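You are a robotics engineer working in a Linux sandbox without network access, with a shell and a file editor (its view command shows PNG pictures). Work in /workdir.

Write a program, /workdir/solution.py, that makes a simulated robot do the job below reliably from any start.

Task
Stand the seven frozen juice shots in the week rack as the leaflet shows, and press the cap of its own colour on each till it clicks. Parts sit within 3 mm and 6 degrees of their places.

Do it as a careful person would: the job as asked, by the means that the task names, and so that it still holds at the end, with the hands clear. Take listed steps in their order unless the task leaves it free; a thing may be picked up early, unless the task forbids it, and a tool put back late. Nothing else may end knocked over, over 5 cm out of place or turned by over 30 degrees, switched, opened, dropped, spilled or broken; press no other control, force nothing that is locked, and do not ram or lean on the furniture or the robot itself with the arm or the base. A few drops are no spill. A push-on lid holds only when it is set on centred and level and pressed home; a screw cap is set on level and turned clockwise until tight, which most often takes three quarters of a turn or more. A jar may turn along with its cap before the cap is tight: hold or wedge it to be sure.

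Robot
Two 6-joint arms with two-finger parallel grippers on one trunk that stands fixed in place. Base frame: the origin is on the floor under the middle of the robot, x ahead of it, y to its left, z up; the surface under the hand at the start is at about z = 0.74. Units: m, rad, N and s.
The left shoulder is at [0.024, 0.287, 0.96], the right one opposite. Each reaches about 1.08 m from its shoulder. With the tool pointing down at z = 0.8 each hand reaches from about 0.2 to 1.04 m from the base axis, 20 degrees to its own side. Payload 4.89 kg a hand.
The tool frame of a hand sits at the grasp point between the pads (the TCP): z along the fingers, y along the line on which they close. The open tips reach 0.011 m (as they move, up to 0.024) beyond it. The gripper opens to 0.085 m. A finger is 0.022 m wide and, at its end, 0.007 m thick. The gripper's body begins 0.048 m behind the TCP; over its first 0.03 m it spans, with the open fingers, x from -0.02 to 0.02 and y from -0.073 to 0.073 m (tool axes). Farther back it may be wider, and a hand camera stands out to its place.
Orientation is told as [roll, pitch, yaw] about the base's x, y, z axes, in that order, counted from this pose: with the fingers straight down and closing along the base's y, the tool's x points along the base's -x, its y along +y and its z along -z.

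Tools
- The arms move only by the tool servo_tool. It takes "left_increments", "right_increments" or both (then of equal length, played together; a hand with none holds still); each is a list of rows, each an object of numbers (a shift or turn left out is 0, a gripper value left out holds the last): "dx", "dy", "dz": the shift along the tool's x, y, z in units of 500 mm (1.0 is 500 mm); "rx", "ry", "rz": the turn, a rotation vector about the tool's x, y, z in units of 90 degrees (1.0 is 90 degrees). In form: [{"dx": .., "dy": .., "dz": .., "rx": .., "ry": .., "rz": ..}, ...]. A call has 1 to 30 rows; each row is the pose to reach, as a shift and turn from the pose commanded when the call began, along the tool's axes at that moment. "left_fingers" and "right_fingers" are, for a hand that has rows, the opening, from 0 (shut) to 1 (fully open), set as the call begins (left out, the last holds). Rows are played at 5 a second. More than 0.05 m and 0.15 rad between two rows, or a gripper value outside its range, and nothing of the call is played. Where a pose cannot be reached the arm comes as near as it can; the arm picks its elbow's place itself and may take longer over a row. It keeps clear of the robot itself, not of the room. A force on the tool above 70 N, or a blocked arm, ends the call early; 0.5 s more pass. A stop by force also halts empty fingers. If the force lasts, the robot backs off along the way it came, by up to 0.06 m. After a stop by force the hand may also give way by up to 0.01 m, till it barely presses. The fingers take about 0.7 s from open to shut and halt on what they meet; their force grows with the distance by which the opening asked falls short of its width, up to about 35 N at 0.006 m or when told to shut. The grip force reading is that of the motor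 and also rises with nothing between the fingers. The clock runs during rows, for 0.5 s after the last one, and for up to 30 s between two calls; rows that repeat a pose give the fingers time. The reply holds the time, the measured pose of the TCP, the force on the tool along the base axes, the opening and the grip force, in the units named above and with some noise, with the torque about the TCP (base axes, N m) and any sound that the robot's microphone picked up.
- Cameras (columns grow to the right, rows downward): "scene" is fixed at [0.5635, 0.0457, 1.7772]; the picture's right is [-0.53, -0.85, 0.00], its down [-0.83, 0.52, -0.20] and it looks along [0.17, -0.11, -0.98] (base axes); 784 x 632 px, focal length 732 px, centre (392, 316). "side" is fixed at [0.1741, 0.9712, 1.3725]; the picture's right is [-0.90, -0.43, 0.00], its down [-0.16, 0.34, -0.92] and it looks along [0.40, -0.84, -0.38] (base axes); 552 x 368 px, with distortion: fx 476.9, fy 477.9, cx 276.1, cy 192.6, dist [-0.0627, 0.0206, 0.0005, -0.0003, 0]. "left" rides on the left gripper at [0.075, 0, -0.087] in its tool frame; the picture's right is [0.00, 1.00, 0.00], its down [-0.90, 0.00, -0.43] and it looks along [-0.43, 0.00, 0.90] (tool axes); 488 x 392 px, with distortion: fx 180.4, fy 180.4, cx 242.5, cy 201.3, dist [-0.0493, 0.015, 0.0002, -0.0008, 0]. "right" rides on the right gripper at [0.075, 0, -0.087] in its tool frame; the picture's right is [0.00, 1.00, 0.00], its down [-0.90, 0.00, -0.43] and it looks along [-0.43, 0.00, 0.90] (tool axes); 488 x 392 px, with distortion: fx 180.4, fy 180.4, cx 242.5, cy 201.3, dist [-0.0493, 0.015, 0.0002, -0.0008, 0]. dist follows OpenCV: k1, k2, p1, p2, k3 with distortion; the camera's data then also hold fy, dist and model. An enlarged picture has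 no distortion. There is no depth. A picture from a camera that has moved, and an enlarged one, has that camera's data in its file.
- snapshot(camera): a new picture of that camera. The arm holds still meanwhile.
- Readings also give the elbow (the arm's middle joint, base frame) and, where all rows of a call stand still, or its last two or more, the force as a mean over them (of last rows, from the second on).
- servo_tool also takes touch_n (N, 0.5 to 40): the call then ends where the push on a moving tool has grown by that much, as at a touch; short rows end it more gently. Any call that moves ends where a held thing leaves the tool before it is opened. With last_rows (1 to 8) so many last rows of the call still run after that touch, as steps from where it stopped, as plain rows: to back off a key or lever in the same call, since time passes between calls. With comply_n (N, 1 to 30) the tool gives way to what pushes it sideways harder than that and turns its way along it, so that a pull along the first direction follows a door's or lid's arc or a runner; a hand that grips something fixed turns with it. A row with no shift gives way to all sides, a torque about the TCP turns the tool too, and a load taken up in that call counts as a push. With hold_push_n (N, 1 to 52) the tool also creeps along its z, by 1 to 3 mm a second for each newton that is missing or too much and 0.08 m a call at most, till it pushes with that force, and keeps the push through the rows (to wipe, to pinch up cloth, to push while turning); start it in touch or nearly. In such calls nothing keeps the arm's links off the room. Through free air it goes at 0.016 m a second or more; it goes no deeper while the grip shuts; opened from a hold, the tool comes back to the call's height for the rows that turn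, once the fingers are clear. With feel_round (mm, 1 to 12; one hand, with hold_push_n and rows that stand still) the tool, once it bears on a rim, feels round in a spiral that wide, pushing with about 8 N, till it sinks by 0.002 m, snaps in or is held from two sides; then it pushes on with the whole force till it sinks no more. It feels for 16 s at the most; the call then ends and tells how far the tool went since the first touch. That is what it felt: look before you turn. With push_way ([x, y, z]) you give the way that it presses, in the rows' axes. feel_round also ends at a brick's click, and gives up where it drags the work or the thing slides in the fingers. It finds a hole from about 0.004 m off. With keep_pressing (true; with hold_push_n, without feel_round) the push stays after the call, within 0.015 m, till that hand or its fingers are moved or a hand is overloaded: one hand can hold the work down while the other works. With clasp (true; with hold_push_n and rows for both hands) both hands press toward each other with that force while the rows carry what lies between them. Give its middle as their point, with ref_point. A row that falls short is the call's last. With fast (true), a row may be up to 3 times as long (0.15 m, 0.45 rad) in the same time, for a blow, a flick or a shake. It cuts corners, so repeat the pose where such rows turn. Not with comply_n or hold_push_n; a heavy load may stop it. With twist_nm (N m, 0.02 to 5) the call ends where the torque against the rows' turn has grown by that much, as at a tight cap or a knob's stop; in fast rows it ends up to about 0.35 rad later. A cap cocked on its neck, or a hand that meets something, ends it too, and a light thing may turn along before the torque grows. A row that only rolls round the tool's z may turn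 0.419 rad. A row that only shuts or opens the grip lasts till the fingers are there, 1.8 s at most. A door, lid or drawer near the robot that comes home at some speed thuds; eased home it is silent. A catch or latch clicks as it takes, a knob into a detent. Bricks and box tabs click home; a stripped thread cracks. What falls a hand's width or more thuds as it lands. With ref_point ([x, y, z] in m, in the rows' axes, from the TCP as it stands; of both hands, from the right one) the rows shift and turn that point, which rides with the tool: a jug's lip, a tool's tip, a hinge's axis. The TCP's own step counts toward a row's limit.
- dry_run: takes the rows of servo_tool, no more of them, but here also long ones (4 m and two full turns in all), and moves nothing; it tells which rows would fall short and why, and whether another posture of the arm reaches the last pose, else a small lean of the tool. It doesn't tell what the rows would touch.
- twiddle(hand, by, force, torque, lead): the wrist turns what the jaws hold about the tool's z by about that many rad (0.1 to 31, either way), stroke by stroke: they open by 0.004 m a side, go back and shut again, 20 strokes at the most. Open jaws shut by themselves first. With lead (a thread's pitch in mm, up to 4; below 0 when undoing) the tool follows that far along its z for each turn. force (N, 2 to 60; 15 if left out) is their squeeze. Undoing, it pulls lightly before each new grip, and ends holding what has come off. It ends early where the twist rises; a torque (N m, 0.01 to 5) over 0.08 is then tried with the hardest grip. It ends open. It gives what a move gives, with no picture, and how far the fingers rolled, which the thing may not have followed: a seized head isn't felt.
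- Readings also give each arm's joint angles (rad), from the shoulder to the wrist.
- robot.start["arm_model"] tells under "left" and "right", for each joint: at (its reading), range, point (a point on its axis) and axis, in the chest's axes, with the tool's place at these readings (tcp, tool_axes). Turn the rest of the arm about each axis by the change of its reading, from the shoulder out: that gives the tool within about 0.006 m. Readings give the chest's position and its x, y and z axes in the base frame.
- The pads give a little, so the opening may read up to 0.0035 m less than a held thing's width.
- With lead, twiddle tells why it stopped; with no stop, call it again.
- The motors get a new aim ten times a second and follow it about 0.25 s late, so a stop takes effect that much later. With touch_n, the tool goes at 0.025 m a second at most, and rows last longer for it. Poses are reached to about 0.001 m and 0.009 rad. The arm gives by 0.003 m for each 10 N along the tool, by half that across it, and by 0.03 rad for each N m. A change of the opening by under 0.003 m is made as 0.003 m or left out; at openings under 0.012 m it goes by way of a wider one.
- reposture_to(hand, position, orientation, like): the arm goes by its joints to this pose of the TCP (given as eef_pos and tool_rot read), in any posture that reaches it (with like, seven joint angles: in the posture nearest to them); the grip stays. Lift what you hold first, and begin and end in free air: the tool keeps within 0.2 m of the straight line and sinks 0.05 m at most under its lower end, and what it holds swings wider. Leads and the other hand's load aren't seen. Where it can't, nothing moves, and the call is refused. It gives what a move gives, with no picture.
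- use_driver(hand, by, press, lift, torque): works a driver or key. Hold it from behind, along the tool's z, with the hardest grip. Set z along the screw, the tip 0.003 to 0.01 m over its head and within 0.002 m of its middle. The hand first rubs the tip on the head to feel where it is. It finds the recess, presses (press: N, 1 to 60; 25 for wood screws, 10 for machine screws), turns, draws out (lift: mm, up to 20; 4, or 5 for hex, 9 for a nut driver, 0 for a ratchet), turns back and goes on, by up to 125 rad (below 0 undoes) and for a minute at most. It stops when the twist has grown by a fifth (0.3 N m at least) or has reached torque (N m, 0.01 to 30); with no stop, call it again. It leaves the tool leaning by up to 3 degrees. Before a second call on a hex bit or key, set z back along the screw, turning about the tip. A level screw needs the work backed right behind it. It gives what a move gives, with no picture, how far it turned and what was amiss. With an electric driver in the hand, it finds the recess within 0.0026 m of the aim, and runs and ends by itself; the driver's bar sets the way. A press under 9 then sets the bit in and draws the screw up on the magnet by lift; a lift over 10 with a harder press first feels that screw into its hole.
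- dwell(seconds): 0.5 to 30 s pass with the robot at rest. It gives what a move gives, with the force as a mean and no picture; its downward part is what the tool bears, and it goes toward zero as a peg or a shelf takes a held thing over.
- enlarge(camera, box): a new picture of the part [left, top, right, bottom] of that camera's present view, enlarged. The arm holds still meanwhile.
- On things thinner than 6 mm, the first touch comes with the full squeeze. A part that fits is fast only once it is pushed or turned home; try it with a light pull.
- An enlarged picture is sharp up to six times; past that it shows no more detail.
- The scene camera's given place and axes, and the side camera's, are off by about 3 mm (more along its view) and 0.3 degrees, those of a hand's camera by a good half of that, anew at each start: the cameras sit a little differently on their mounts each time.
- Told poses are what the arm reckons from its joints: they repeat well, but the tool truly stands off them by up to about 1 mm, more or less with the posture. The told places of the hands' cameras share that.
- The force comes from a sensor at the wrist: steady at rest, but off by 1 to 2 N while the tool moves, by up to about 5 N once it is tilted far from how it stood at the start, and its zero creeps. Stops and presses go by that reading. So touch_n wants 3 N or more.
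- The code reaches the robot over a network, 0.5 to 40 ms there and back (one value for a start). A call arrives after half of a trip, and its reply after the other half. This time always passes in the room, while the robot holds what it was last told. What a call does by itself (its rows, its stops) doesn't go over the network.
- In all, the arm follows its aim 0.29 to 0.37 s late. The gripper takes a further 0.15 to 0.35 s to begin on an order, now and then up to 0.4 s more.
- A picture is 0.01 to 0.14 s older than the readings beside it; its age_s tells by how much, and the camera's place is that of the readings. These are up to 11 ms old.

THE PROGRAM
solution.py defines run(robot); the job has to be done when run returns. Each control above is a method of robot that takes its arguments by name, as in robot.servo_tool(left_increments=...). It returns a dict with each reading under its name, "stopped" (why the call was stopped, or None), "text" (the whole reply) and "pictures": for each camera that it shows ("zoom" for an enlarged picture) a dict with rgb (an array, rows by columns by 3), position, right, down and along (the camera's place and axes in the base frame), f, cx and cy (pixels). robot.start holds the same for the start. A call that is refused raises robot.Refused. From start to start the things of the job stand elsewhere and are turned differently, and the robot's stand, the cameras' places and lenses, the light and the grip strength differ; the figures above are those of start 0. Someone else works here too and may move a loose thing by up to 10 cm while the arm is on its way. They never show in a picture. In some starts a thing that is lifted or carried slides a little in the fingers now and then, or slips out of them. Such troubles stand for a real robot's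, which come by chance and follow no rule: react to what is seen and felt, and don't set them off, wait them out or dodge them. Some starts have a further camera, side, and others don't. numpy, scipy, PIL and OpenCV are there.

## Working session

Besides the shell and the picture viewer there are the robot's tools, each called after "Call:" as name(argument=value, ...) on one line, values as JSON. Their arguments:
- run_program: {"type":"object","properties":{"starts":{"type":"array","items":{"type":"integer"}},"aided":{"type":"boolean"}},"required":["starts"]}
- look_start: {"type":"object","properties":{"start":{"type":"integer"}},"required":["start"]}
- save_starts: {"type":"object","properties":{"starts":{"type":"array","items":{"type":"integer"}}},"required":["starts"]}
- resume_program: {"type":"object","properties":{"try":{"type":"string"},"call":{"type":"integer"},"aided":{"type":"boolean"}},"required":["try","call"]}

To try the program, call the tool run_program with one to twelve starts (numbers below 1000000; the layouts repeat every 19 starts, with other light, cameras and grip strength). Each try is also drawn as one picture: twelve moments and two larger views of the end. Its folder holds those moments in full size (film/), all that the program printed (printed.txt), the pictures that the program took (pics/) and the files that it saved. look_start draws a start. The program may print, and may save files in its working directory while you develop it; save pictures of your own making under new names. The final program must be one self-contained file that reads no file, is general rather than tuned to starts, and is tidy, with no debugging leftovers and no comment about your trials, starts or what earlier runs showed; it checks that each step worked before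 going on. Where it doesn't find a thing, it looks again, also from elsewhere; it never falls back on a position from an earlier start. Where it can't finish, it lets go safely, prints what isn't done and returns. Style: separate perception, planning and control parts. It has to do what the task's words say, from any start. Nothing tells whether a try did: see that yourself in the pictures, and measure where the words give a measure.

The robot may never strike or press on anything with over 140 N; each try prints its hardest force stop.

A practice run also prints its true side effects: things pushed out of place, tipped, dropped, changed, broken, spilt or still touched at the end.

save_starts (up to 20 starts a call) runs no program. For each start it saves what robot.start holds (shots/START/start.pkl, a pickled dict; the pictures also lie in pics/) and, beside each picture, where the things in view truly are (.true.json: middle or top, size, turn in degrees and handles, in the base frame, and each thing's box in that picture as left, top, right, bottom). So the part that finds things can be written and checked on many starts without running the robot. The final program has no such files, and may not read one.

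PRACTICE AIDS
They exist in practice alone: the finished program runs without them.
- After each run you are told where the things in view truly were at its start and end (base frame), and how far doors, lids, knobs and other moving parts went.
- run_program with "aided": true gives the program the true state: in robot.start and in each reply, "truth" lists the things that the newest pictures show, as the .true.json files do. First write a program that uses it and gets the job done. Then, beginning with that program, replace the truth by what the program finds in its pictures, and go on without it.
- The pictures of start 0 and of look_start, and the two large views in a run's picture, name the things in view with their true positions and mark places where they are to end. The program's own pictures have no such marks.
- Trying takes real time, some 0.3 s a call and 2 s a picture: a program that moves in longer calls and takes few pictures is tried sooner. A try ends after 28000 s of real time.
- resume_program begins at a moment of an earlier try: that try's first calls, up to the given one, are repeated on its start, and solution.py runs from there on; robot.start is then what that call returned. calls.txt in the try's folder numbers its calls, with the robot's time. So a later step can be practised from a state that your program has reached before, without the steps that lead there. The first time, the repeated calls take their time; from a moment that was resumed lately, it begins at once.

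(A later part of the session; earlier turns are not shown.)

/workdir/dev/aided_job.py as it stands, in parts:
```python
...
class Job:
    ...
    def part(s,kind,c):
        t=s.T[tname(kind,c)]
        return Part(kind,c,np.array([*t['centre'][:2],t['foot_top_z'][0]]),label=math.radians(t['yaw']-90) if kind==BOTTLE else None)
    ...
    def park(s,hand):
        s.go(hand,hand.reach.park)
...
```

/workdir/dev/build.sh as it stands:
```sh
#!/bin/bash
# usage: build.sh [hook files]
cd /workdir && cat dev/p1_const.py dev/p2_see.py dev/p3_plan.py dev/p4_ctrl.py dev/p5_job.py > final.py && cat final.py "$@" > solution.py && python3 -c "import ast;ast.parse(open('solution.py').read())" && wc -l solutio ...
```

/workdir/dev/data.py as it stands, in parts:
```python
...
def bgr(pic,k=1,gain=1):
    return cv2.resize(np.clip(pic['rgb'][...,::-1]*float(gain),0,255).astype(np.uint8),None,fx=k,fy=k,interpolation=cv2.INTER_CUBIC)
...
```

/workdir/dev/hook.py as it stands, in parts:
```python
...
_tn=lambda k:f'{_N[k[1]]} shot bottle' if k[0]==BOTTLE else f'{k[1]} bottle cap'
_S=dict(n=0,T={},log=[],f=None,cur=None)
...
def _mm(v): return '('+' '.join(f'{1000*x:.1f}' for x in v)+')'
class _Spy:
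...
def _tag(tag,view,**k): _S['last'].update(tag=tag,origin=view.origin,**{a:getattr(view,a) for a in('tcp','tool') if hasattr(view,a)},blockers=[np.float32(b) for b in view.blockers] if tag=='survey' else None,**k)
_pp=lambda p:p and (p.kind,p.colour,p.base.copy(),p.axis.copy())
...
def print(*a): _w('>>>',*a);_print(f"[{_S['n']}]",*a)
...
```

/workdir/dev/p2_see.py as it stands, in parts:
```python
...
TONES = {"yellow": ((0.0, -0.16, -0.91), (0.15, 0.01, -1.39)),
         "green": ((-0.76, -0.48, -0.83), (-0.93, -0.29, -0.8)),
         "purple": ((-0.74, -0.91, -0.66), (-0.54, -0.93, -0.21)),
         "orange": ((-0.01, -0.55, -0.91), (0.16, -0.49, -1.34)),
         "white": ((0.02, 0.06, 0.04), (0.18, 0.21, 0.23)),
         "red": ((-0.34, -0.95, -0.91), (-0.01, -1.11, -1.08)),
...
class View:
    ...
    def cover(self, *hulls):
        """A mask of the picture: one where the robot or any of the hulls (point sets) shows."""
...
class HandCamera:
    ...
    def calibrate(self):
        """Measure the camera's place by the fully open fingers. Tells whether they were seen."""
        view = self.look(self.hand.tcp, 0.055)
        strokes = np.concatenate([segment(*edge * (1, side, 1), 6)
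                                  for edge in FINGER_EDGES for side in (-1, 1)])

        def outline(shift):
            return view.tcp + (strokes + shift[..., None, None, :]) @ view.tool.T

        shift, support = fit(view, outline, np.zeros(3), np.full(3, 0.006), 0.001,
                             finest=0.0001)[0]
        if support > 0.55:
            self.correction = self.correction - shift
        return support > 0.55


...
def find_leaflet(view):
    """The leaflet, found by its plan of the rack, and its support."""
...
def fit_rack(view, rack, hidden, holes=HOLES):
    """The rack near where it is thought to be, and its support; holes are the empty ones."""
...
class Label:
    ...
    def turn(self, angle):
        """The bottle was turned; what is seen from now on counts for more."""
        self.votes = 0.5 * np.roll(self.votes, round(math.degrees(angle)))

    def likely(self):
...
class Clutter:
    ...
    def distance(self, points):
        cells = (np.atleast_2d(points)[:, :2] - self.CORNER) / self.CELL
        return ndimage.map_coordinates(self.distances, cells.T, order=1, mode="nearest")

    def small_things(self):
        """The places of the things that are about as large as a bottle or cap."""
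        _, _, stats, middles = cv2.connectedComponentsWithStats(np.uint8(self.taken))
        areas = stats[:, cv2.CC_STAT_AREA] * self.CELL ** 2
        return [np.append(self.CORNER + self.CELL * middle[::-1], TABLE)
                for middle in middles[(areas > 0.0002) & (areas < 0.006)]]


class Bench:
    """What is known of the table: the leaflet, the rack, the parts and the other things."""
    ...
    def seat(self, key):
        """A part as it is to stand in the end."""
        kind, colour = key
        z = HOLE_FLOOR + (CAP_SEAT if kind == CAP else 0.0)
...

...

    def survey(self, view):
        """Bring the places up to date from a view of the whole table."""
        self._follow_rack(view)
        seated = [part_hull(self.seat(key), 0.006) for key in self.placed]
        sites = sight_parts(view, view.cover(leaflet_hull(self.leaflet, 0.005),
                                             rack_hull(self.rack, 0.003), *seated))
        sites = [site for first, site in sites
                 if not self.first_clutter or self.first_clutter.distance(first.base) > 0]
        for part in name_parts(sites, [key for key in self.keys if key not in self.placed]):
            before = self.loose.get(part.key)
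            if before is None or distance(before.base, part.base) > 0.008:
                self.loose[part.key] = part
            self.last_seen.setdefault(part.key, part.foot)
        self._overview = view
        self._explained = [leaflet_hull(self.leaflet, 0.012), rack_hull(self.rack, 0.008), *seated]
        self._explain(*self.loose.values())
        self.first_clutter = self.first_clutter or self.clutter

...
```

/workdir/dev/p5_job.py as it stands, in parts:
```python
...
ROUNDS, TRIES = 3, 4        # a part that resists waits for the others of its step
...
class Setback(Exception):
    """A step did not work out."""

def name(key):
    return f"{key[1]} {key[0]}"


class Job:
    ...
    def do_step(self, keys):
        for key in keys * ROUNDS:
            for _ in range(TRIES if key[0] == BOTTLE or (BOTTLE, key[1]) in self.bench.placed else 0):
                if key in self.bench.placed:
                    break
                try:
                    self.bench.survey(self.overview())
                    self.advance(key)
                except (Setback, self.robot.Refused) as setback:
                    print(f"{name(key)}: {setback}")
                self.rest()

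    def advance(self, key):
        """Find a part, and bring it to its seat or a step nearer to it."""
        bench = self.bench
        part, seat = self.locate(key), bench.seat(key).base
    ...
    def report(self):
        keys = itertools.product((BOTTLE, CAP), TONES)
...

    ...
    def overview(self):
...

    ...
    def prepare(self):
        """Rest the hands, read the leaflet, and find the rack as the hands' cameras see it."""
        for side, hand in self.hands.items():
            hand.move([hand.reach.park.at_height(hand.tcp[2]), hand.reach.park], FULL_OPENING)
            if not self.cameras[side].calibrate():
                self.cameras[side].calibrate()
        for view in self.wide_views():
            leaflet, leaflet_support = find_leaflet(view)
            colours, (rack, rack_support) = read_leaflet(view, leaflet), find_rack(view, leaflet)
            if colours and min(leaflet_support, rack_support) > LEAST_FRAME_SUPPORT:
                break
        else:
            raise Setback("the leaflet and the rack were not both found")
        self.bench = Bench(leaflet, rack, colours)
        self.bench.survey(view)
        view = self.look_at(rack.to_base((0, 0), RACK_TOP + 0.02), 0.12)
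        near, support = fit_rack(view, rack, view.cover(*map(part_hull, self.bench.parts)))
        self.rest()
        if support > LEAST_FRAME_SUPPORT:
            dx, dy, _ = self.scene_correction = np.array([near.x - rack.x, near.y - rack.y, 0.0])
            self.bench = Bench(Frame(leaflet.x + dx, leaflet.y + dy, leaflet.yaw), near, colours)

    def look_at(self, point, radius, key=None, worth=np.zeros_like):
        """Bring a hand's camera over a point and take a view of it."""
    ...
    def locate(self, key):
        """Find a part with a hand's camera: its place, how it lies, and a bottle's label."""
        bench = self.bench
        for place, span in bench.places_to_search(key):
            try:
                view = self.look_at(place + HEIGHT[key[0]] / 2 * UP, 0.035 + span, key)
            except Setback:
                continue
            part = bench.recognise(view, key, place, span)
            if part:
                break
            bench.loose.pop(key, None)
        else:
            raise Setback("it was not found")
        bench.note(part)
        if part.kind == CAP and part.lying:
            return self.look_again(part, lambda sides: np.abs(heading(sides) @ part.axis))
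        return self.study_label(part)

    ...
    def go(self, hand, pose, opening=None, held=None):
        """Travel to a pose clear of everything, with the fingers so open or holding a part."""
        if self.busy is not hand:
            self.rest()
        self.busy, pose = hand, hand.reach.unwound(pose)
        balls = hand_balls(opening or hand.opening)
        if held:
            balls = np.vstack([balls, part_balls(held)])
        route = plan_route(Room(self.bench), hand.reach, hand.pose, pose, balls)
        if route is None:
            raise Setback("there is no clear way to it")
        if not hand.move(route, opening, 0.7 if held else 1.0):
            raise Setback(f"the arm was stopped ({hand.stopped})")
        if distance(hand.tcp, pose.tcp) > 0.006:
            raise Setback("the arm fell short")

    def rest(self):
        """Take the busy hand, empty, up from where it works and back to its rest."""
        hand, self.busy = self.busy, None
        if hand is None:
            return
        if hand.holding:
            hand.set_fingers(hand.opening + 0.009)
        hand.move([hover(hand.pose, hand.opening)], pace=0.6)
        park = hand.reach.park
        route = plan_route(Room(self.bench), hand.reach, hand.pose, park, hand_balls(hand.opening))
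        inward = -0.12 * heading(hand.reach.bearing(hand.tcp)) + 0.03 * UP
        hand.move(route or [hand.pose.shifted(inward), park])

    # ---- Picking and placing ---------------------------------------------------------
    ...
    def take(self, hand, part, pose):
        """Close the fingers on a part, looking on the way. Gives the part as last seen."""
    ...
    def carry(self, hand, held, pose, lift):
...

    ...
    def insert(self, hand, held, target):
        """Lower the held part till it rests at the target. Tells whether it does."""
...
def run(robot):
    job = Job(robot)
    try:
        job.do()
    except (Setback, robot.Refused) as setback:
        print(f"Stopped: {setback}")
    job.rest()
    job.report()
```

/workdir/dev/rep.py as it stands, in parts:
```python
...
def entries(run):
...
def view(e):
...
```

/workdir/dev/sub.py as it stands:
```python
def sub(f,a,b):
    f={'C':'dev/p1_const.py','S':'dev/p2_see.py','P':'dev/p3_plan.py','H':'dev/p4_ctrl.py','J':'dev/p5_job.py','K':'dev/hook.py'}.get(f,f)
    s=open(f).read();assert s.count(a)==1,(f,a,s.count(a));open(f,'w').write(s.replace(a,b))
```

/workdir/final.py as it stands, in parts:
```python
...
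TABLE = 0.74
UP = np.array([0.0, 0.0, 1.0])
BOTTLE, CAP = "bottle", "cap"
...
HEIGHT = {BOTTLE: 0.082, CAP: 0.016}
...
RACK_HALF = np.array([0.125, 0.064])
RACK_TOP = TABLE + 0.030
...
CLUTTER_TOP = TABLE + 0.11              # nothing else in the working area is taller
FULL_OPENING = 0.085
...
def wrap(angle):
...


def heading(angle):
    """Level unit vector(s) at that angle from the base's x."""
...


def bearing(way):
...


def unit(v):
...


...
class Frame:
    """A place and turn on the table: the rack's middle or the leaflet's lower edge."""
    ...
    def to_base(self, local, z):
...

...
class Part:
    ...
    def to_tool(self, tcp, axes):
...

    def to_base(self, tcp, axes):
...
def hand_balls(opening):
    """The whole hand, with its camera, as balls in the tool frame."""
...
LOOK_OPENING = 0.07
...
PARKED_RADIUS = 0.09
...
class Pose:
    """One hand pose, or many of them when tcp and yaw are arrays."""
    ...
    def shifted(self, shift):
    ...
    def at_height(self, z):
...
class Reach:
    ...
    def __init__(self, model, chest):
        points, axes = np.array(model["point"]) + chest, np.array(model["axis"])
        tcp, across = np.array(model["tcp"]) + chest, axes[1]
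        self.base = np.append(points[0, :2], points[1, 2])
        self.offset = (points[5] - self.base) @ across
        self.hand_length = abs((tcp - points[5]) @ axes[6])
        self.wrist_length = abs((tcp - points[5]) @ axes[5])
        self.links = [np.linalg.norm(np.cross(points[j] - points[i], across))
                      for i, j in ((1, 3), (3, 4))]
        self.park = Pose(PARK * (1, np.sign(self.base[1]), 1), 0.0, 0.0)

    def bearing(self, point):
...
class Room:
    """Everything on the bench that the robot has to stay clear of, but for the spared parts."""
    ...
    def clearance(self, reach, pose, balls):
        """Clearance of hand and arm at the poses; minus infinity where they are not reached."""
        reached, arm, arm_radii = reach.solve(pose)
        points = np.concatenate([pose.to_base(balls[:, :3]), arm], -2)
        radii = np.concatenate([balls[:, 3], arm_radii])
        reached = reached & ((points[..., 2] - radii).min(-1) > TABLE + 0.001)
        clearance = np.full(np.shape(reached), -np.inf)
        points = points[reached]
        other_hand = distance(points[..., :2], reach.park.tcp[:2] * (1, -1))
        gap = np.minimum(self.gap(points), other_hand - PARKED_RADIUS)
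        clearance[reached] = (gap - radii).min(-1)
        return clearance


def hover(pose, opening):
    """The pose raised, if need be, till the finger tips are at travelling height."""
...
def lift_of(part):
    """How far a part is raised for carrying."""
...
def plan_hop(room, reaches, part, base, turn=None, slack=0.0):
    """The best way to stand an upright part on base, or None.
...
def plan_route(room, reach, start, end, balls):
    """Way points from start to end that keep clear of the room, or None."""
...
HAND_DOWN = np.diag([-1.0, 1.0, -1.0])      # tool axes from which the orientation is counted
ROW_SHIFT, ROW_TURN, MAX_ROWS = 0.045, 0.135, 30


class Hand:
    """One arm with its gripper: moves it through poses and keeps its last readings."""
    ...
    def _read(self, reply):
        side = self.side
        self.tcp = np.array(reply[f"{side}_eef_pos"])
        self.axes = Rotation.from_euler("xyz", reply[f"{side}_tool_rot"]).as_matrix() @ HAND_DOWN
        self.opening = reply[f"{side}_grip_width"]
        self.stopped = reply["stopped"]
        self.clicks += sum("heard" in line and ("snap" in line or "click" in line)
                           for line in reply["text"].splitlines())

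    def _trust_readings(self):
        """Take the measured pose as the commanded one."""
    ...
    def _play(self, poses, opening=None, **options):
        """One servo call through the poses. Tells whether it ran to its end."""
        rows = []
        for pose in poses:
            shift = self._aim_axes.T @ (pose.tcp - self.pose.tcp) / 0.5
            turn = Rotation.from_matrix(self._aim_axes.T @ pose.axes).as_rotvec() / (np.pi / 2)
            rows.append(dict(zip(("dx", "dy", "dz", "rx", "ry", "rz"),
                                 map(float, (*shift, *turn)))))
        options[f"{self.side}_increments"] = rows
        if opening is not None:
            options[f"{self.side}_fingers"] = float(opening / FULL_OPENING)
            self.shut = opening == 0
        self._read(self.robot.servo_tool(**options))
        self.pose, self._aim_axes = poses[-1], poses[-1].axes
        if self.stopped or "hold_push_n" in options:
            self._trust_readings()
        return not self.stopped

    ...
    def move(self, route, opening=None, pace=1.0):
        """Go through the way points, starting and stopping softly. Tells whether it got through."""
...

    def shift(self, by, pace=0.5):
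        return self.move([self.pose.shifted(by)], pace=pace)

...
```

```bash
cd /workdir && cat > dev/t30.py <<'E'
from rep import *
L=entries('011_start5')
S=[e for e in L if e.get('tag')=='survey']
print([e['n'] for e in S[:6]])
e0,e=S[1],S[2]
v0=view(e0);v=view(e)
lf,_=find_leaflet(v0);rack=Frame(*e0['rack'])
b=Bench(lf,rack,list(TONES));b.survey(v0)
del b.loose[(BOTTLE,'yellow')]
b.survey(v)
print(e['truth']['ginger shot bottle'])
print(b.clutter.small_things())
im=bgr(v.pic,1)
m=np.uint8(b.clutter.taken*255)[::-1,::-1];m=cv2.resize(m,None,fx=2,fy=2,interpolation=0)
o=np.zeros((632,800,3),np.uint8);o[:560]=m[...,None]
cv2.imwrite('v/a.png',np.hstack([im,o]))
E
cd /workdir && PYTHONPATH=dev python3 dev/t30.py
```

```text
Traceback (most recent call last):
  File "/workdir/dev/t30.py", line 1, in <module>
    from rep import *
  File "/workdir/dev/rep.py", line 3, in <module>
    from data import *
  File "/workdir/dev/data.py", line 1, in <module>
    import pickle,json,glob,cv2,numpy as np,math
ModuleNotFoundError: No module named 'cv2'
```

View /workdir/v/a.png

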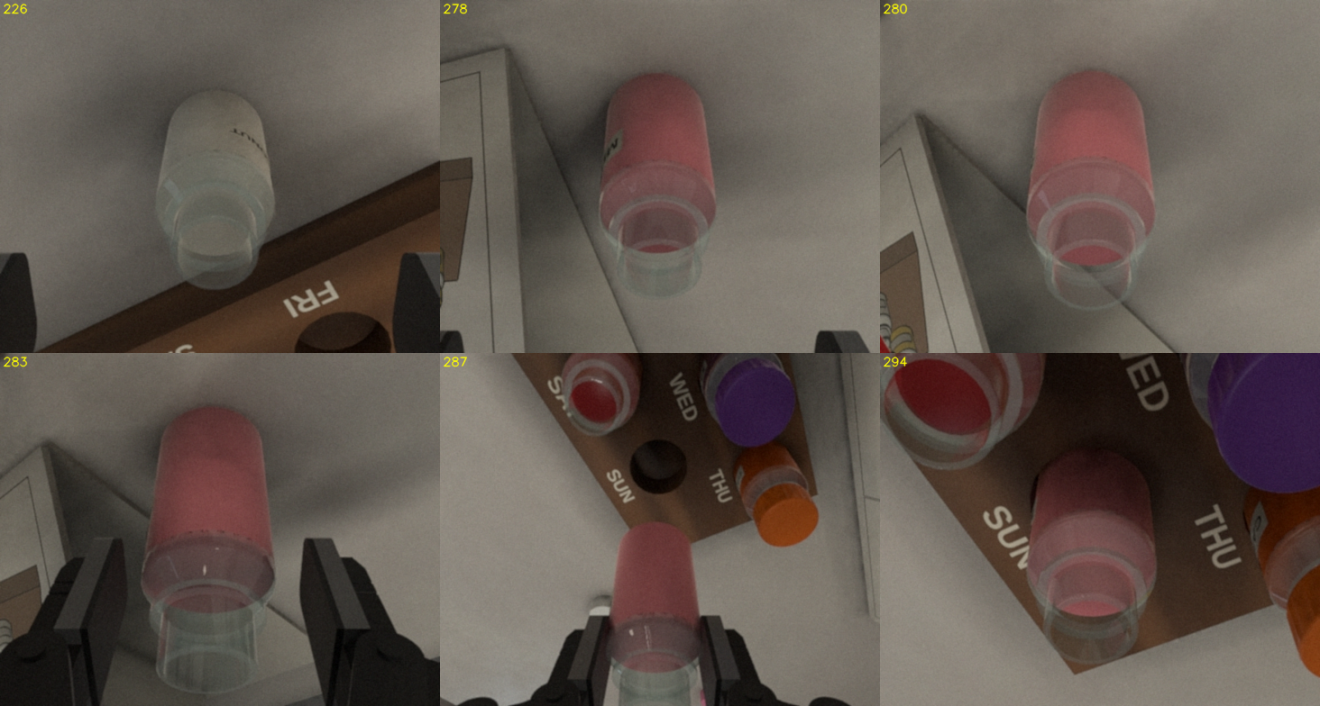

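```bash
cd /workdir && python3 dev/t30.py
```

```text
[5, 10, 33, 50, 62, 65]
{'name': 'ginger shot bottle', 'centre': [0.641, -0.117, 0.758], 'size': [0.035, 0.035, 0.082], 'yaw': 22.0, 'tilt': 90, 'foot_top_z': [0.735, 0.78]}
[array([ 0.22427586, -0.40841379,  0.74      ]), array([0.24444444, 0.29288889, 0.74      ]), array([0.24421053, 0.35031579, 0.74      ]), array([ 0.27409524, -0.4087619 ,  0.74      ]), array([0.28923256, 0.44506977, 0.74      ]), array([ 0.51146667, -0.6392    ,  0.74      ]), array([ 0.549375, -0.638   ,  0.74    ]), array([0.60035897, 0.54410256, 0.74      ]), array([ 0.61936842, -0.64105263,  0.74      ]), array([ 0.63811429, -0.11062857,  0.74      ]), array([ 0.683424, -0.638464,  0.74    ]), array([ 0.77338462, -0.64246154,  0.74      ]), array([ 0.954     , -0.62636364,  0.74      ]), array([ 1.03044776, -0.62967164,  0.74      ])]
```

View /workdir/v/a.png

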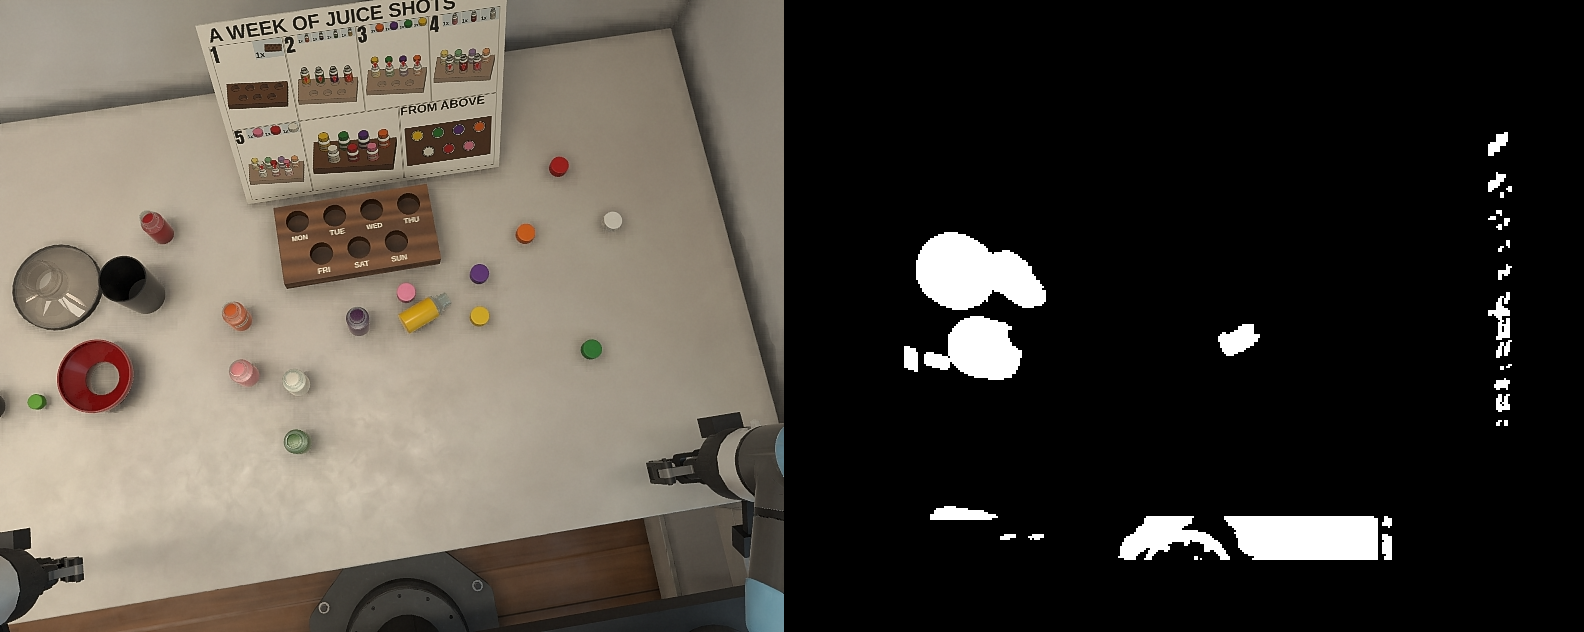

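```bash
cd /workdir && grep -h "slipped\|MOVED" runs/01[01]_start*/trace.txt | cut -c1-170 | head -40; cat > dev/h_short.py <<'E'


def run(robot):
    h=Hand(robot,'left');r=Hand(robot,'right')
    for x in (h,r): x.move([x.reach.park.at_height(x.tcp[2]), x.reach.park], FULL_OPENING)
    f=robot.servo_tool
    class R:
        Refused=robot.Refused
        def servo_tool(s,**k):
            o=f(**k);s.last=o;print(len(k.get('left_increments',k.get('right_increments'))),o['clock'],o['left_eef_pos'],o['left_tool_rot'],o['left_joint angles'],[l for l in o['text'].splitlines() if not l.startswith(('left_','right_','clock','chest'))]);return o
    h.robot=r.robot=R()
    for yaw,tilt in((-30,10),(-30,0)):
        p=hover(Pose(np.array([0.59,0.064,0.75]),math.radians(yaw),math.radians(tilt)),0.046)
        print(p)
        h.move([p],0.046);h.move([p]);h.move([h.reach.park])
    r.move([Pose(np.array([0.3,0.0,0.9]),0.5,0.),Pose(np.array([0.22,0.26,0.9]),0.5,0.)]);print(r.tcp,r.robot.last['stopped'])
    r._trust_readings();r.move([r.pose]);print(r.tcp)
E
dev/build.sh dev/h_short.py
```

```text
[318]    ~~MOVED red bottle cap [0.624, -0.118, 0.748] -> [0.641, -0.066, 0.748] tilt 0 yaw 39.0 45.0
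[182]    ~~MOVED purple bottle cap [0.697, -0.158, 0.748] -> [0.639, -0.163, 0.748] tilt 0 yaw -10.0 -11.0
[71] >>> purple bottle: it slipped out of the fingers
[119]    ~~MOVED yellow bottle cap [0.73, -0.217, 0.748] -> [0.676, -0.227, 0.748] tilt 0 yaw 18.0 15.0
[30]    ~~MOVED pink bottle cap [0.663, -0.09, 0.748] -> [0.678, -0.092, 0.748] tilt 0 yaw -127.0 -118.0
[30] >>> yellow bottle: it slipped out of the fingers
[44] >>> green bottle: it slipped out of the fingers
[137]    ~~MOVED yellow bottle cap [0.446, -0.147, 0.748] -> [0.454, -0.08, 0.748] tilt 0 yaw 144.0 138.0
[205]    ~~MOVED purple bottle cap [0.668, 0.15, 0.748] -> [0.648, 0.198, 0.748] tilt 0 yaw -12.0 -16.0
1787 solution.py
```

Call:
run_program(starts=[9], aided=true)

```text
start 9: the program ran to its end; ended at 24 s after 10 calls; force stops 0; side effects: none; picture: runs/012_start9/film.png
truly, at the start (base frame, m): week rack middle [0.823, -0.018, 0.755], turned -88.0 degrees; ginger shot bottle middle [0.776, 0.299, 0.781], turned 101.0 degrees; kale shot bottle middle [0.605, -0.287, 0.781], turned -32.0 degrees; beet shot bottle middle [0.614, 0.281, 0.781], turned 71.0 degrees; carrot shot bottle middle [0.616, -0.064, 0.781], turned 40.0 degrees; coconut shot bottle middle [0.688, 0.224, 0.781], turned 22.0 degrees; berry shot bottle middle [0.75, 0.163, 0.781], turned 156.0 degrees; melon shot bottle middle [0.664, 0.037, 0.781], turned 146.0 degrees; yellow bottle cap middle [0.846, -0.366, 0.748], turned 76.0 degrees; green bottle cap middle [0.59, 0.064, 0.748], turned 5.0 degrees; purple bottle cap middle [0.668, 0.15, 0.748], turned -12.0 degrees; orange bottle cap middle [0.758, -0.231, 0.748], turned 5.0 degrees; white bottle cap middle [0.731, -0.32, 0.748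], turned -108.0 degrees; red bottle cap middle [0.642, -0.132, 0.748], turned -2.0 degrees; pink bottle cap middle [0.7, -0.122, 0.748], turned -50.0 degrees; hopper middle [0.665, 0.44, 0.766], turned -90.0 degrees
truly, at the end (base frame, m): week rack middle [0.823, -0.018, 0.755], turned -88.0 degrees; ginger shot bottle middle [0.776, 0.299, 0.781], turned 101.0 degrees; kale shot bottle middle [0.605, -0.287, 0.781], turned -32.0 degrees; beet shot bottle middle [0.614, 0.281, 0.781], turned 71.0 degrees; carrot shot bottle middle [0.616, -0.064, 0.781], turned 40.0 degrees; coconut shot bottle middle [0.688, 0.224, 0.781], turned 22.0 degrees; berry shot bottle middle [0.75, 0.163, 0.781], turned 156.0 degrees; melon shot bottle middle [0.664, 0.037, 0.781], turned 146.0 degrees; yellow bottle cap middle [0.846, -0.366, 0.748], turned 76.0 degrees; green bottle cap middle [0.59, 0.064, 0.748], turned 5.0 degrees; purple bottle cap middle [0.668, 0.15, 0.748], turned -12.0 degrees; orange bottle cap middle [0.758, -0.231, 0.748], turned 5.0 degrees; white bottle cap middle [0.731, -0.32, 0.748], turned -108.0 degrees; red bottle cap middle [0.642, -0.132, 0.748], turned -2.0 degrees; pink bottle cap middle [0.7, -0.122, 0.748], turned -50.0 degrees; hopper middle [0.665, 0.44, 0.766], turned -90.0 degrees
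Pose(tcp=array([0.59     , 0.064    , 0.8851655]), yaw=-0.5235987755982988, tilt=0.17453292519943295)
11 9.0 [0.5903, 0.0637, 0.8854] [0.003, -0.173, -0.527] [0.372, 0.422, 0.0, 1.812, 2.405, 1.546, -0.154] ["left joints allow a turn about the tool's z of: [2.793, -3.142]"]
1 9.8 [0.5903, 0.0637, 0.8853] [0.002, -0.175, -0.525] [0.372, 0.422, 0.0, 1.812, 2.407, 1.546, -0.152] ["left joints allow a turn about the tool's z of: [2.793, -3.142]"]
11 12.7 [0.3595, 0.3894, 0.9501] [0.002, -0.002, 0.002] [-0.36, -0.475, 0.0, 2.428, 1.955, 1.571, -0.356] ["left joints allow a turn about the tool's z of: [2.618, -3.316]"]
Pose(tcp=array([0.59      , 0.064     , 0.88358327]), yaw=-0.5235987755982988, tilt=0.0)
11 15.7 [0.5898, 0.0635, 0.8832] [-0.002, 0.003, -0.519] [0.38, 0.476, 0.0, 1.665, 2.138, 1.571, -0.138] ["left joints allow a turn about the tool's z of: [2.793, -3.142]"]
1 16.5 [0.5898, 0.0637, 0.8833] [-0.002, 0.002, -0.519] [0.38, 0.476, 0.0, 1.665, 2.14, 1.571, -0.138] ["left joints allow a turn about the tool's z of: [2.793, -3.142]"]
11 19.3 [0.3597, 0.3894, 0.9496] [-0.002, 0.004, -0.003] [-0.36, -0.471, 0.0, 2.426, 1.951, 1.571, -0.363] ["left joints allow a turn about the tool's z of: [2.618, -3.316]"]
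19 23.4 [0.3599, 0.3896, 0.9497] [0.0, 0.004, -0.003] [-0.36, -0.469, 0.0, 2.424, 1.951, 1.571, -0.363] ['right hand out of reach, approached as far as the arm can: row 17 (row 17: the arm would meet the other arm; short by 0.035 m and 0.0 rad)', "right joints allow a turn about the tool's z of: [0.349, 0.0]"]
[0.2364 0.2084 0.8993] None
1 24.2 [0.3599, 0.3895, 0.9497] [0.0, 0.004, -0.003] [-0.36, -0.469, 0.0, 2.424, 1.951, 1.571, -0.363] ["right joints allow a turn about the tool's z of: [0.349, 0.0]"]
[0.2365 0.208  0.8992]
```

```bash
cd /workdir && cat > dev/t31.py <<'E'
from rep import *
for run in ('011_start9','011_start3'):
    L=entries(run)
    print(run)
    for side in('left','right'):
        print(side,[(e['n'],round(1000*(e['tcp'][2]-hover(Pose(np.zeros(3),0.,math.acos(min(1,-e['tool'][2,2]))),LOOK_OPENING).tcp[2]),1)) for e in L if e.get('tag')=='recognise' and e['side']==side][:24])
E
python3 dev/t31.py; grep -h "stopped in" runs/00[3-7]*/printed.txt | cut -c1-330 | sort | uniq | head -5
```

```text
011_start9
left [(12, np.float64(-0.4)), (14, np.float64(0.1)), (16, np.float64(0.1)), (89, np.float64(-3.9)), (91, np.float64(-3.4)), (388, np.float64(-4.6)), (408, np.float64(-0.7)), (410, np.float64(-0.3)), (455, np.float64(0.2)), (478, np.float64(1.3))]
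right [(39, np.float64(-0.1)), (63, np.float64(0.7)), (115, np.float64(0.9)), (117, np.float64(0.4)), (137, np.float64(1.7)), (158, np.float64(0.1)), (166, np.float64(0.5)), (174, np.float64(0.6)), (182, np.float64(0.0)), (202, np.float64(0.6)), (211, np.float64(-0.2)), (234, np.float64(-0.9)), (258, np.float64(0.0)), (270, np.float64(-0.4)), (282, np.float64(-0.2)), (296, np.float64(-0.3)), (308, np.float64(-0.4)), (320, np.float64(0.1)), (333, np.float64(-0.7)), (347, np.float64(-0.0)), (361, np.float64(-0.6)), (384, np.float64(0.0)), (431, np.float64(2.5))]
011_start3
left [(12, np.float64(-0.2)), (14, np.float64(0.2)), (40, np.float64(0.3)), (66, np.float64(-0.6)), (91, np.float64(-2.2)), (93, np.float64(-1.9)), (115, np.float64(0.1)), (125, np.float64(0.4)), (216, np.float64(-2.1)), (218, np.float64(-1.9)), (220, np.float64(-1.7)), (240, np.float64(-1.3)), (263, np.float64(0.1))]
right [(62, np.float64(1.8)), (150, np.float64(0.6)), (172, np.float64(-0.2)), (195, np.float64(-1.3)), (288, np.float64(-0.3)), (313, np.float64(1.3)), (333, np.float64(0.0))]
   STOP lift stopped in row 5 (right hand): the held thing left the tool; the commanded pose is now the measured one  [ 0.6967 -0.0688  0.8974]
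   STOP lift stopped in row 5 (right hand): the held thing left the tool; the commanded pose is now the measured one  [0.6795 0.1795 0.8887]
   STOP lift stopped in row 6 (right hand): the held thing left the tool; the commanded pose is now the measured one  [ 0.745  -0.1025  0.8774]
(0, 0, -0.045) [0.8257, -0.025, 0.8439] [0.002, -0.002, 0.0] [0.319, 1.047, 0.0, 0.747, 1.798, 1.569, 0.319] [0.4, -0.5, 1.2] [0.12, 0.01, 0.01] 0.0293 61.4 stopped in row 11 (right hand): the force on the tool changed by as much as was asked; the commanded pose now lies on the row's line, as far along as the tool got []
[ 0.     0.    -0.024] [0.8244, -0.0247, 0.8538] [0.009, 0.002, 0.002] [-0.3, -0.1, 1.2] [0.0, -0.03, 0.0] 0.0293 68.9 stopped in row 5 (right hand): the force on the tool changed []
```

```bash
cd /workdir && grep -B3 -A4 "slipped" runs/01[01]_start*/trace.txt | grep -v start5 | cut -c1-230; grep -B2 -A2 "left the tool" runs/00[3-9]*/printed.txt | cut -c1-200 | head -30; grep -h " held " runs/01[01]_start*/trace.txt | grep -o "lab -\?[0-9]*" | sort | uniq -c | sort -k3 -n | tr '\n' ' '
```

```text
runs/011_start2/trace.txt-[65]   confirm 0.012 standing 0.72 d(0.0 1.7 0.0) err(-0.1 2.5 0.0) lab -0 doubt 2
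runs/011_start2/trace.txt-[69]   confirm 0.005 standing 0.68 d(-0.4 -0.4 0.0) err(-0.5 2.1 0.0) lab 0 doubt 1
runs/011_start2/trace.txt-[71]    ! stopped in row 6 (left hand): the held thing left the tool; the commanded pose is now the  [] F [0.3, 0.6, -0.2] [0.8447, 0.2471, 0.9012]
runs/011_start2/trace.txt:[71] >>> purple bottle: it slipped out of the fingers
runs/011_start2/trace.txt-[74] purple bottle t=276
runs/011_start2/trace.txt-[76]   recognise purple bottle 0.02 standing 0.75 lying 0.35 err(-0.1 0.8 0.0) lab -1 doubt 2
runs/011_start2/trace.txt-[76]  hop left tilt 10>10 yaw -150>-53 cost 0.8 seat True
runs/011_start2/trace.txt-[78]   confirm 0.012 standing 0.72 d(0.0 2.1 0.0) err(-0.1 2.8 0.0) lab -0 doubt 2
--
--
runs/011_start8/trace.txt-[39]   confirm 0.012 standing 0.75 d(0.0 0.2 0.0) err(0.0 0.1 0.0) lab 0 doubt 1
runs/011_start8/trace.txt-[42]   confirm 0.005 standing 0.68 d(0.0 0.2 0.0) err(0.0 0.2 0.0) lab 0 doubt 1
runs/011_start8/trace.txt-[44]    ! stopped in row 5 (right hand): the held thing left the tool; the commanded pose is now the [] F [0.0, -0.1, -0.5] [0.7043, 0.0693, 0.8922]
runs/011_start8/trace.txt:[44] >>> green bottle: it slipped out of the fingers
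runs/011_start8/trace.txt-[47] green bottle t=219
runs/011_start8/trace.txt-[49]   recognise green bottle 0.02 standing 0.75 lying 0.40 err(-0.7 0.8 0.0) lab 57 doubt 84
runs/011_start8/trace.txt-[51]   recognise green bottle 0.008 standing 0.76 lying 0.34 err(0.2 2.8 0.0) lab -1 doubt 2
runs/011_start8/trace.txt-[51]  hop right tilt 0>0 yaw 40>-50 cost 0.2 seat True
runs/007_start0/printed.txt-    result [-0.   0.5  0. ] tilt 0 yaw -89.0 rack [0.853, -0.083, 0.755] -86.0
runs/007_start0/printed.txt-  orange bottle right tilt 0 h 0.049 yaw -40->89 cost 0.31 hole 3 t=117
runs/007_start0/printed.txt:   STOP lift stopped in row 5 (right hand): the held thing left the tool; the commanded pose is now the measured one  [ 0.6967 -0.0688  0.8974]
runs/007_start0/printed.txt-   LOST [ 0.6967 -0.0688  0.8974] 0.0 
runs/007_start0/printed.txt-  orange bottle right tilt 0 h 0.049 yaw -35->82 cost 0.26 hole 3 t=132
--
runs/007_start6/printed.txt-    result [-0.  1.  0.] tilt 0 yaw -81.0 rack [0.904, -0.112, 0.755] -81.0
runs/007_start6/printed.txt-  orange bottle right tilt 10 h 0.049 yaw 60->60 cost 0.27 hole 3 t=144
runs/007_start6/printed.txt:   STOP lift stopped in row 5 (right hand): the held thing left the tool; the commanded pose is now the measured one  [0.6795 0.1795 0.8887]
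runs/007_start6/printed.txt-   LOST [0.6795 0.1795 0.8887] 0.0 
runs/007_start6/printed.txt-   MOVED carrot shot bottle [0.68, 0.181, 0.781] -> [0.686, 0.176, 0.781] 0 at lost
--
runs/007_start6/printed.txt-    result [0. 0. 0.] tilt 0 yaw 120.0 rack [0.904, -0.112, 0.755] -81.0
runs/007_start6/printed.txt-  orange cap right tilt 10 h 0.010 yaw 25->25 cost 1.10 hole 3 t=285
runs/007_start6/printed.txt:   STOP lift stopped in row 6 (right hand): the held thing left the tool; the commanded pose is now the measured one  [ 0.745  -0.1025  0.8774]
runs/007_start6/printed.txt-   LOST [ 0.745  -0.1025  0.8774] 0.0 
runs/007_start6/printed.txt-   MOVED orange bottle cap [0.748, -0.102, 0.748] -> [0.814, -0.076, 0.748] 179 at lost
      3 lab -3       7 lab -2      19 lab -1      10 lab -0      32 lab 0      15 lab 1       1 lab 2       1 lab 3       4 lab 5 
```

```bash
cd /workdir && cat > /tmp/e.py <<'E'
import sys;sys.path.insert(0,'dev')
from sub import sub
sub('H','''ROW_SHIFT, ROW_TURN, MAX_ROWS = 0.045, 0.135, 30
''','''ROW_SHIFT, ROW_TURN, MAX_ROWS = 0.045, 0.135, 26
''')
sub('H','''        self.stopped = reply["stopped"]
''','''        self.stopped = reply["stopped"] or ("short by" in reply["text"] and "out of reach")
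''')
sub('H','''        rows = []
        for pose in poses:
            shift = self._aim_axes.T @ (pose.tcp - self.pose.tcp) / 0.5
            turn = Rotation.from_matrix(self._aim_axes.T @ pose.axes).as_rotvec() / (np.pi / 2)
            rows.append(dict(zip(("dx", "dy", "dz", "rx", "ry", "rz"),
                                 map(float, (*shift, *turn)))))
        options[f"{self.side}_increments"] = rows
''','''        shifts = [(pose.tcp - self.pose.tcp) @ self._aim_axes for pose in poses]
        turns = Rotation.from_matrix([self._aim_axes.T @ pose.axes for pose in poses]).as_rotvec()
        rows = np.hstack([np.divide(shifts, 0.5), turns / (np.pi / 2)])
        lead_in = np.linspace(0, rows[0], int(np.linalg.norm(turns[0]) / ROW_TURN) + 2)[1:-1]
        options[f"{self.side}_increments"] = [dict(zip(("dx", "dy", "dz", "rx", "ry", "rz"), row))
                                              for row in np.vstack([lead_in, rows]).tolist()]
''')
sub('H','''        if self.stopped or "hold_push_n" in options:
            self._trust_readings()
''','''        if self.stopped and "on the row's line" in self.stopped:
            self.pose = self.pose.at_height(self.tcp[2])
        elif self.stopped or "hold_push_n" in options:
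            self._trust_readings()
''')
sub('H','''    def shift(self, by, pace=0.5):
''','''    def travel(self, route, opening=None, pace=1.0):
        """Move through free air and make up for any drift of the aim. Tells whether it arrived."""
        end = route[-1]
        if self.move(route, opening, pace) and (distance(self.tcp, end.tcp) > 0.0018
                                                or distance(self.axes, end.axes).max() > 0.014):
            self._trust_readings()
            self.move([end])
        return not self.stopped and distance(self.tcp, end.tcp) < 0.006

    def shift(self, by, pace=0.5):
''')
sub('J','''        if not hand.move(route, opening, 0.7 if held else 1.0):
            raise Setback(f"the arm was stopped ({hand.stopped})")
        if distance(hand.tcp, pose.tcp) > 0.006:
            raise Setback("the arm fell short")
''','''        if not hand.travel(route, opening, 0.7 if held else 1.0):
            raise Setback(f"the arm did not get there ({hand.stopped or 'it fell short'})")
''')
sub('J','''        hand.move([hover(hand.pose, hand.opening)], pace=0.6)
        park = hand.reach.park
        route = plan_route(Room(self.bench), hand.reach, hand.pose, park, hand_balls(hand.opening))
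        inward = -0.12 * heading(hand.reach.bearing(hand.tcp)) + 0.03 * UP
        hand.move(route or [hand.pose.shifted(inward), park])
''','''        park, balls = hand.reach.park, hand_balls(hand.opening)
        for _ in range(3):
            if hand.tcp[2] < hover(hand.pose, hand.opening).tcp[2] - 0.003:
                hand.move([hover(hand.pose, hand.opening)], pace=0.6)
            route = plan_route(Room(self.bench), hand.reach, hand.pose, park, balls)
            inward = -0.12 * heading(hand.reach.bearing(hand.tcp)) + 0.03 * UP
            if hand.travel(route or [hand.pose.shifted(inward), park]):
                return
        raise Stuck(f"the {hand.side} arm cannot get back to its rest")
''')
sub('J','''def name(key):
''','''class NotFound(Setback):
    """A part was searched for in vain."""


class Stuck(Exception):
    """It is not safe to go on."""


def name(key):
''')
sub('J','''        for key in keys * ROUNDS:
            for _ in range(TRIES if key[0] == BOTTLE or (BOTTLE, key[1]) in self.bench.placed else 0):
                if key in self.bench.placed:
                    break
                try:
                    self.bench.survey(self.overview())
                    self.advance(key)
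                except (Setback, self.robot.Refused) as setback:
                    print(f"{name(key)}: {setback}")
                self.rest()
''','''        for key in keys * ROUNDS:
            for _ in range(TRIES):
                if not self.bench.is_due(key):
                    break
                try:
                    self.bench.survey(self.overview())
                    self.advance(key)
                except (Setback, self.robot.Refused) as setback:
                    print(f"{name(key)}: {setback}")
                    if isinstance(setback, NotFound):
                        break
                finally:
                    self.rest()
''')
sub('J','''raise Setback("it was not found")''','''raise NotFound("it was not found")''')
sub('J','''    except (Setback, robot.Refused) as setback:
        print(f"Stopped: {setback}")
    job.rest()
    job.report()''','''    except (Setback, Stuck, robot.Refused) as reason:
        print(f"Stopped: {reason}")
    job.report()''')
sub('J','''        view = self.look_at(rack.to_base((0, 0), RACK_TOP + 0.02), 0.12)
        near, support = fit_rack(view, rack, view.cover(*map(part_hull, self.bench.parts)))
        self.rest()
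''','''        try:
            view = self.look_at(rack.to_base((0, 0), RACK_TOP + 0.02), 0.12)
        except Setback as setback:
            return print(f"rack: {setback}")
        finally:
            self.rest()
        near, support = fit_rack(view, rack, view.cover(*map(part_hull, self.bench.parts)))
''')
sub('S','''    def survey(self, view):
''','''    def is_due(self, key):
        """Whether a part has yet to be placed, and can be: a cap needs its bottle."""
        return key not in self.placed and (key[0] == BOTTLE or (BOTTLE, key[1]) in self.placed)

    def survey(self, view):
''')
sub('S','np.zeros(3), np.full(3, 0.006), 0.001,','np.zeros(3), np.full(3, 0.007), 0.001,')
sub('S','''        """The bottle was turned; what is seen from now on counts for more."""
        self.votes = 0.5 * np.roll(self.votes, round(math.degrees(angle)))
''','''        """The bottle was turned, and may have slid too: what is seen from now on counts most."""
        votes = np.roll(np.clip(self.votes, -0.7, 0.7), round(math.degrees(angle)))
        self.votes = ndimage.uniform_filter1d(votes, 17, mode="wrap")
''')
sub('P','''        other_hand = distance(points[..., :2], reach.park.tcp[:2] * (1, -1))
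        gap = np.minimum(self.gap(points), other_hand - PARKED_RADIUS)
''','''        other_arm = np.linspace(reach.shoulder, reach.park.tcp, 4)[:, :2] * (1, -1)
        apart = distance(points[..., None, :2], other_arm).min(-1)
        gap = np.minimum(self.gap(points), apart - PARKED_RADIUS)
''')
sub('P','''        self.base = np.append(points[0, :2], points[1, 2])
''','''        self.base, self.shoulder = np.append(points[0, :2], points[1, 2]), points[1]
''')
E
python3 /tmp/e.py && cat > dev/h_drop.py <<'E'


def run(robot):
    """drop study: truth-driven looks at dropped parts"""
    _S['f']=open('trace.txt','w');_S['t0']=_tm.time();robot=_Spy(robot)
    job=Job(robot);rng=np.random.default_rng(int(abs(robot.start['left_eef_pos'][0])*1e4))
    try:
        job.prepare();b=job.bench
        for h in (0,2,5): job.do_step([(BOTTLE,b.colours[h])])
        keys=[k for k in b.keys if k not in b.placed];rng.shuffle(keys);keys=[tuple(map(str,k)) for k in keys]
        keys=[k for k in keys if k[0]==BOTTLE]+[k for k in keys if k[0]==CAP][:4];rng.shuffle(keys);keys=[tuple(map(str,k)) for k in keys]
        for key in keys:
            try:
                b.survey(job.overview());part=b.loose.get(key)
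                t=_S['T'][_tn(key)]
                if part is None or t['tilt']>5 or np.linalg.norm(part.middle-t['centre'])>.008: continue
                rack=rng.random()<0.55
                to=b.rack.to_base(rng.uniform(-1,1,2)*(RACK_HALF+0.015),TABLE) if rack else part.base+0.1*unit((b.seat(key).base-part.base)*(1,1,0))
                room=Room(b,key);hop=plan_hop(room,job.reaches,part,to*(1,1,0)+CLUTTER_TOP*UP)
                hand=job.hands[hop.side];part=job.take(hand,part,hop.pick);held=part.to_tool(hand.tcp,hand.axes);del b.loose[key]
                way=unit((to-part.base)*(1,1,0));goal=hop.place.at_height(hand.pose.tcp[2]+lift_of(part))
                v=rng.uniform(0.,0.06)
                job.carry(hand,held,goal.shifted(-0.5*v*way),lift_of(part))
                hand.move([hand.pose.shifted(v*way)],hand.opening+0.005,pace=0.7)
                job.rest();b.last_seen[key]=to
                b.survey(job.overview());t=_S['T'][_tn(key)];c=np.array(t['centre'])
                print(name(key),'rack' if rack else 'table','moved',_mm((c-to)[:2]),'z',t['centre'][2],'tilt',t['tilt'])
                if abs(t['tilt'])<5 and abs(c[2]-TABLE-HEIGHT[key[0]]/2)<.002: continue
                s0=rng.uniform(-3,3);cl=b.clutter;b.clutter=b.first_clutter;seen=[]
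                for i in range(3):
                    v=job.look_at(c+rng.normal(0,.008,3),0.07 if i==0 else 0.055,key,lambda s:sum(np.minimum(np.abs(wrap(s-x)),1.5) for x in seen)+0*s)
                    seen.append(bearing(v.origin-c));_tag('study',v,key=key,parts=[_pp(p) for p in b.parts],rack=(b.rack.x,b.rack.y,b.rack.yaw))
                b.clutter=cl
            except Exception as e: print(name(key),repr(e)[:100])
            job.rest()
    except Exception: print(_tb.format_exc()[-1500:])
    finally: _pk.dump(_S['log'],open('log.pkl','wb'))
E
dev/build.sh dev/hook.py dev/h_drop.py
```

```text
1929 solution.py
```

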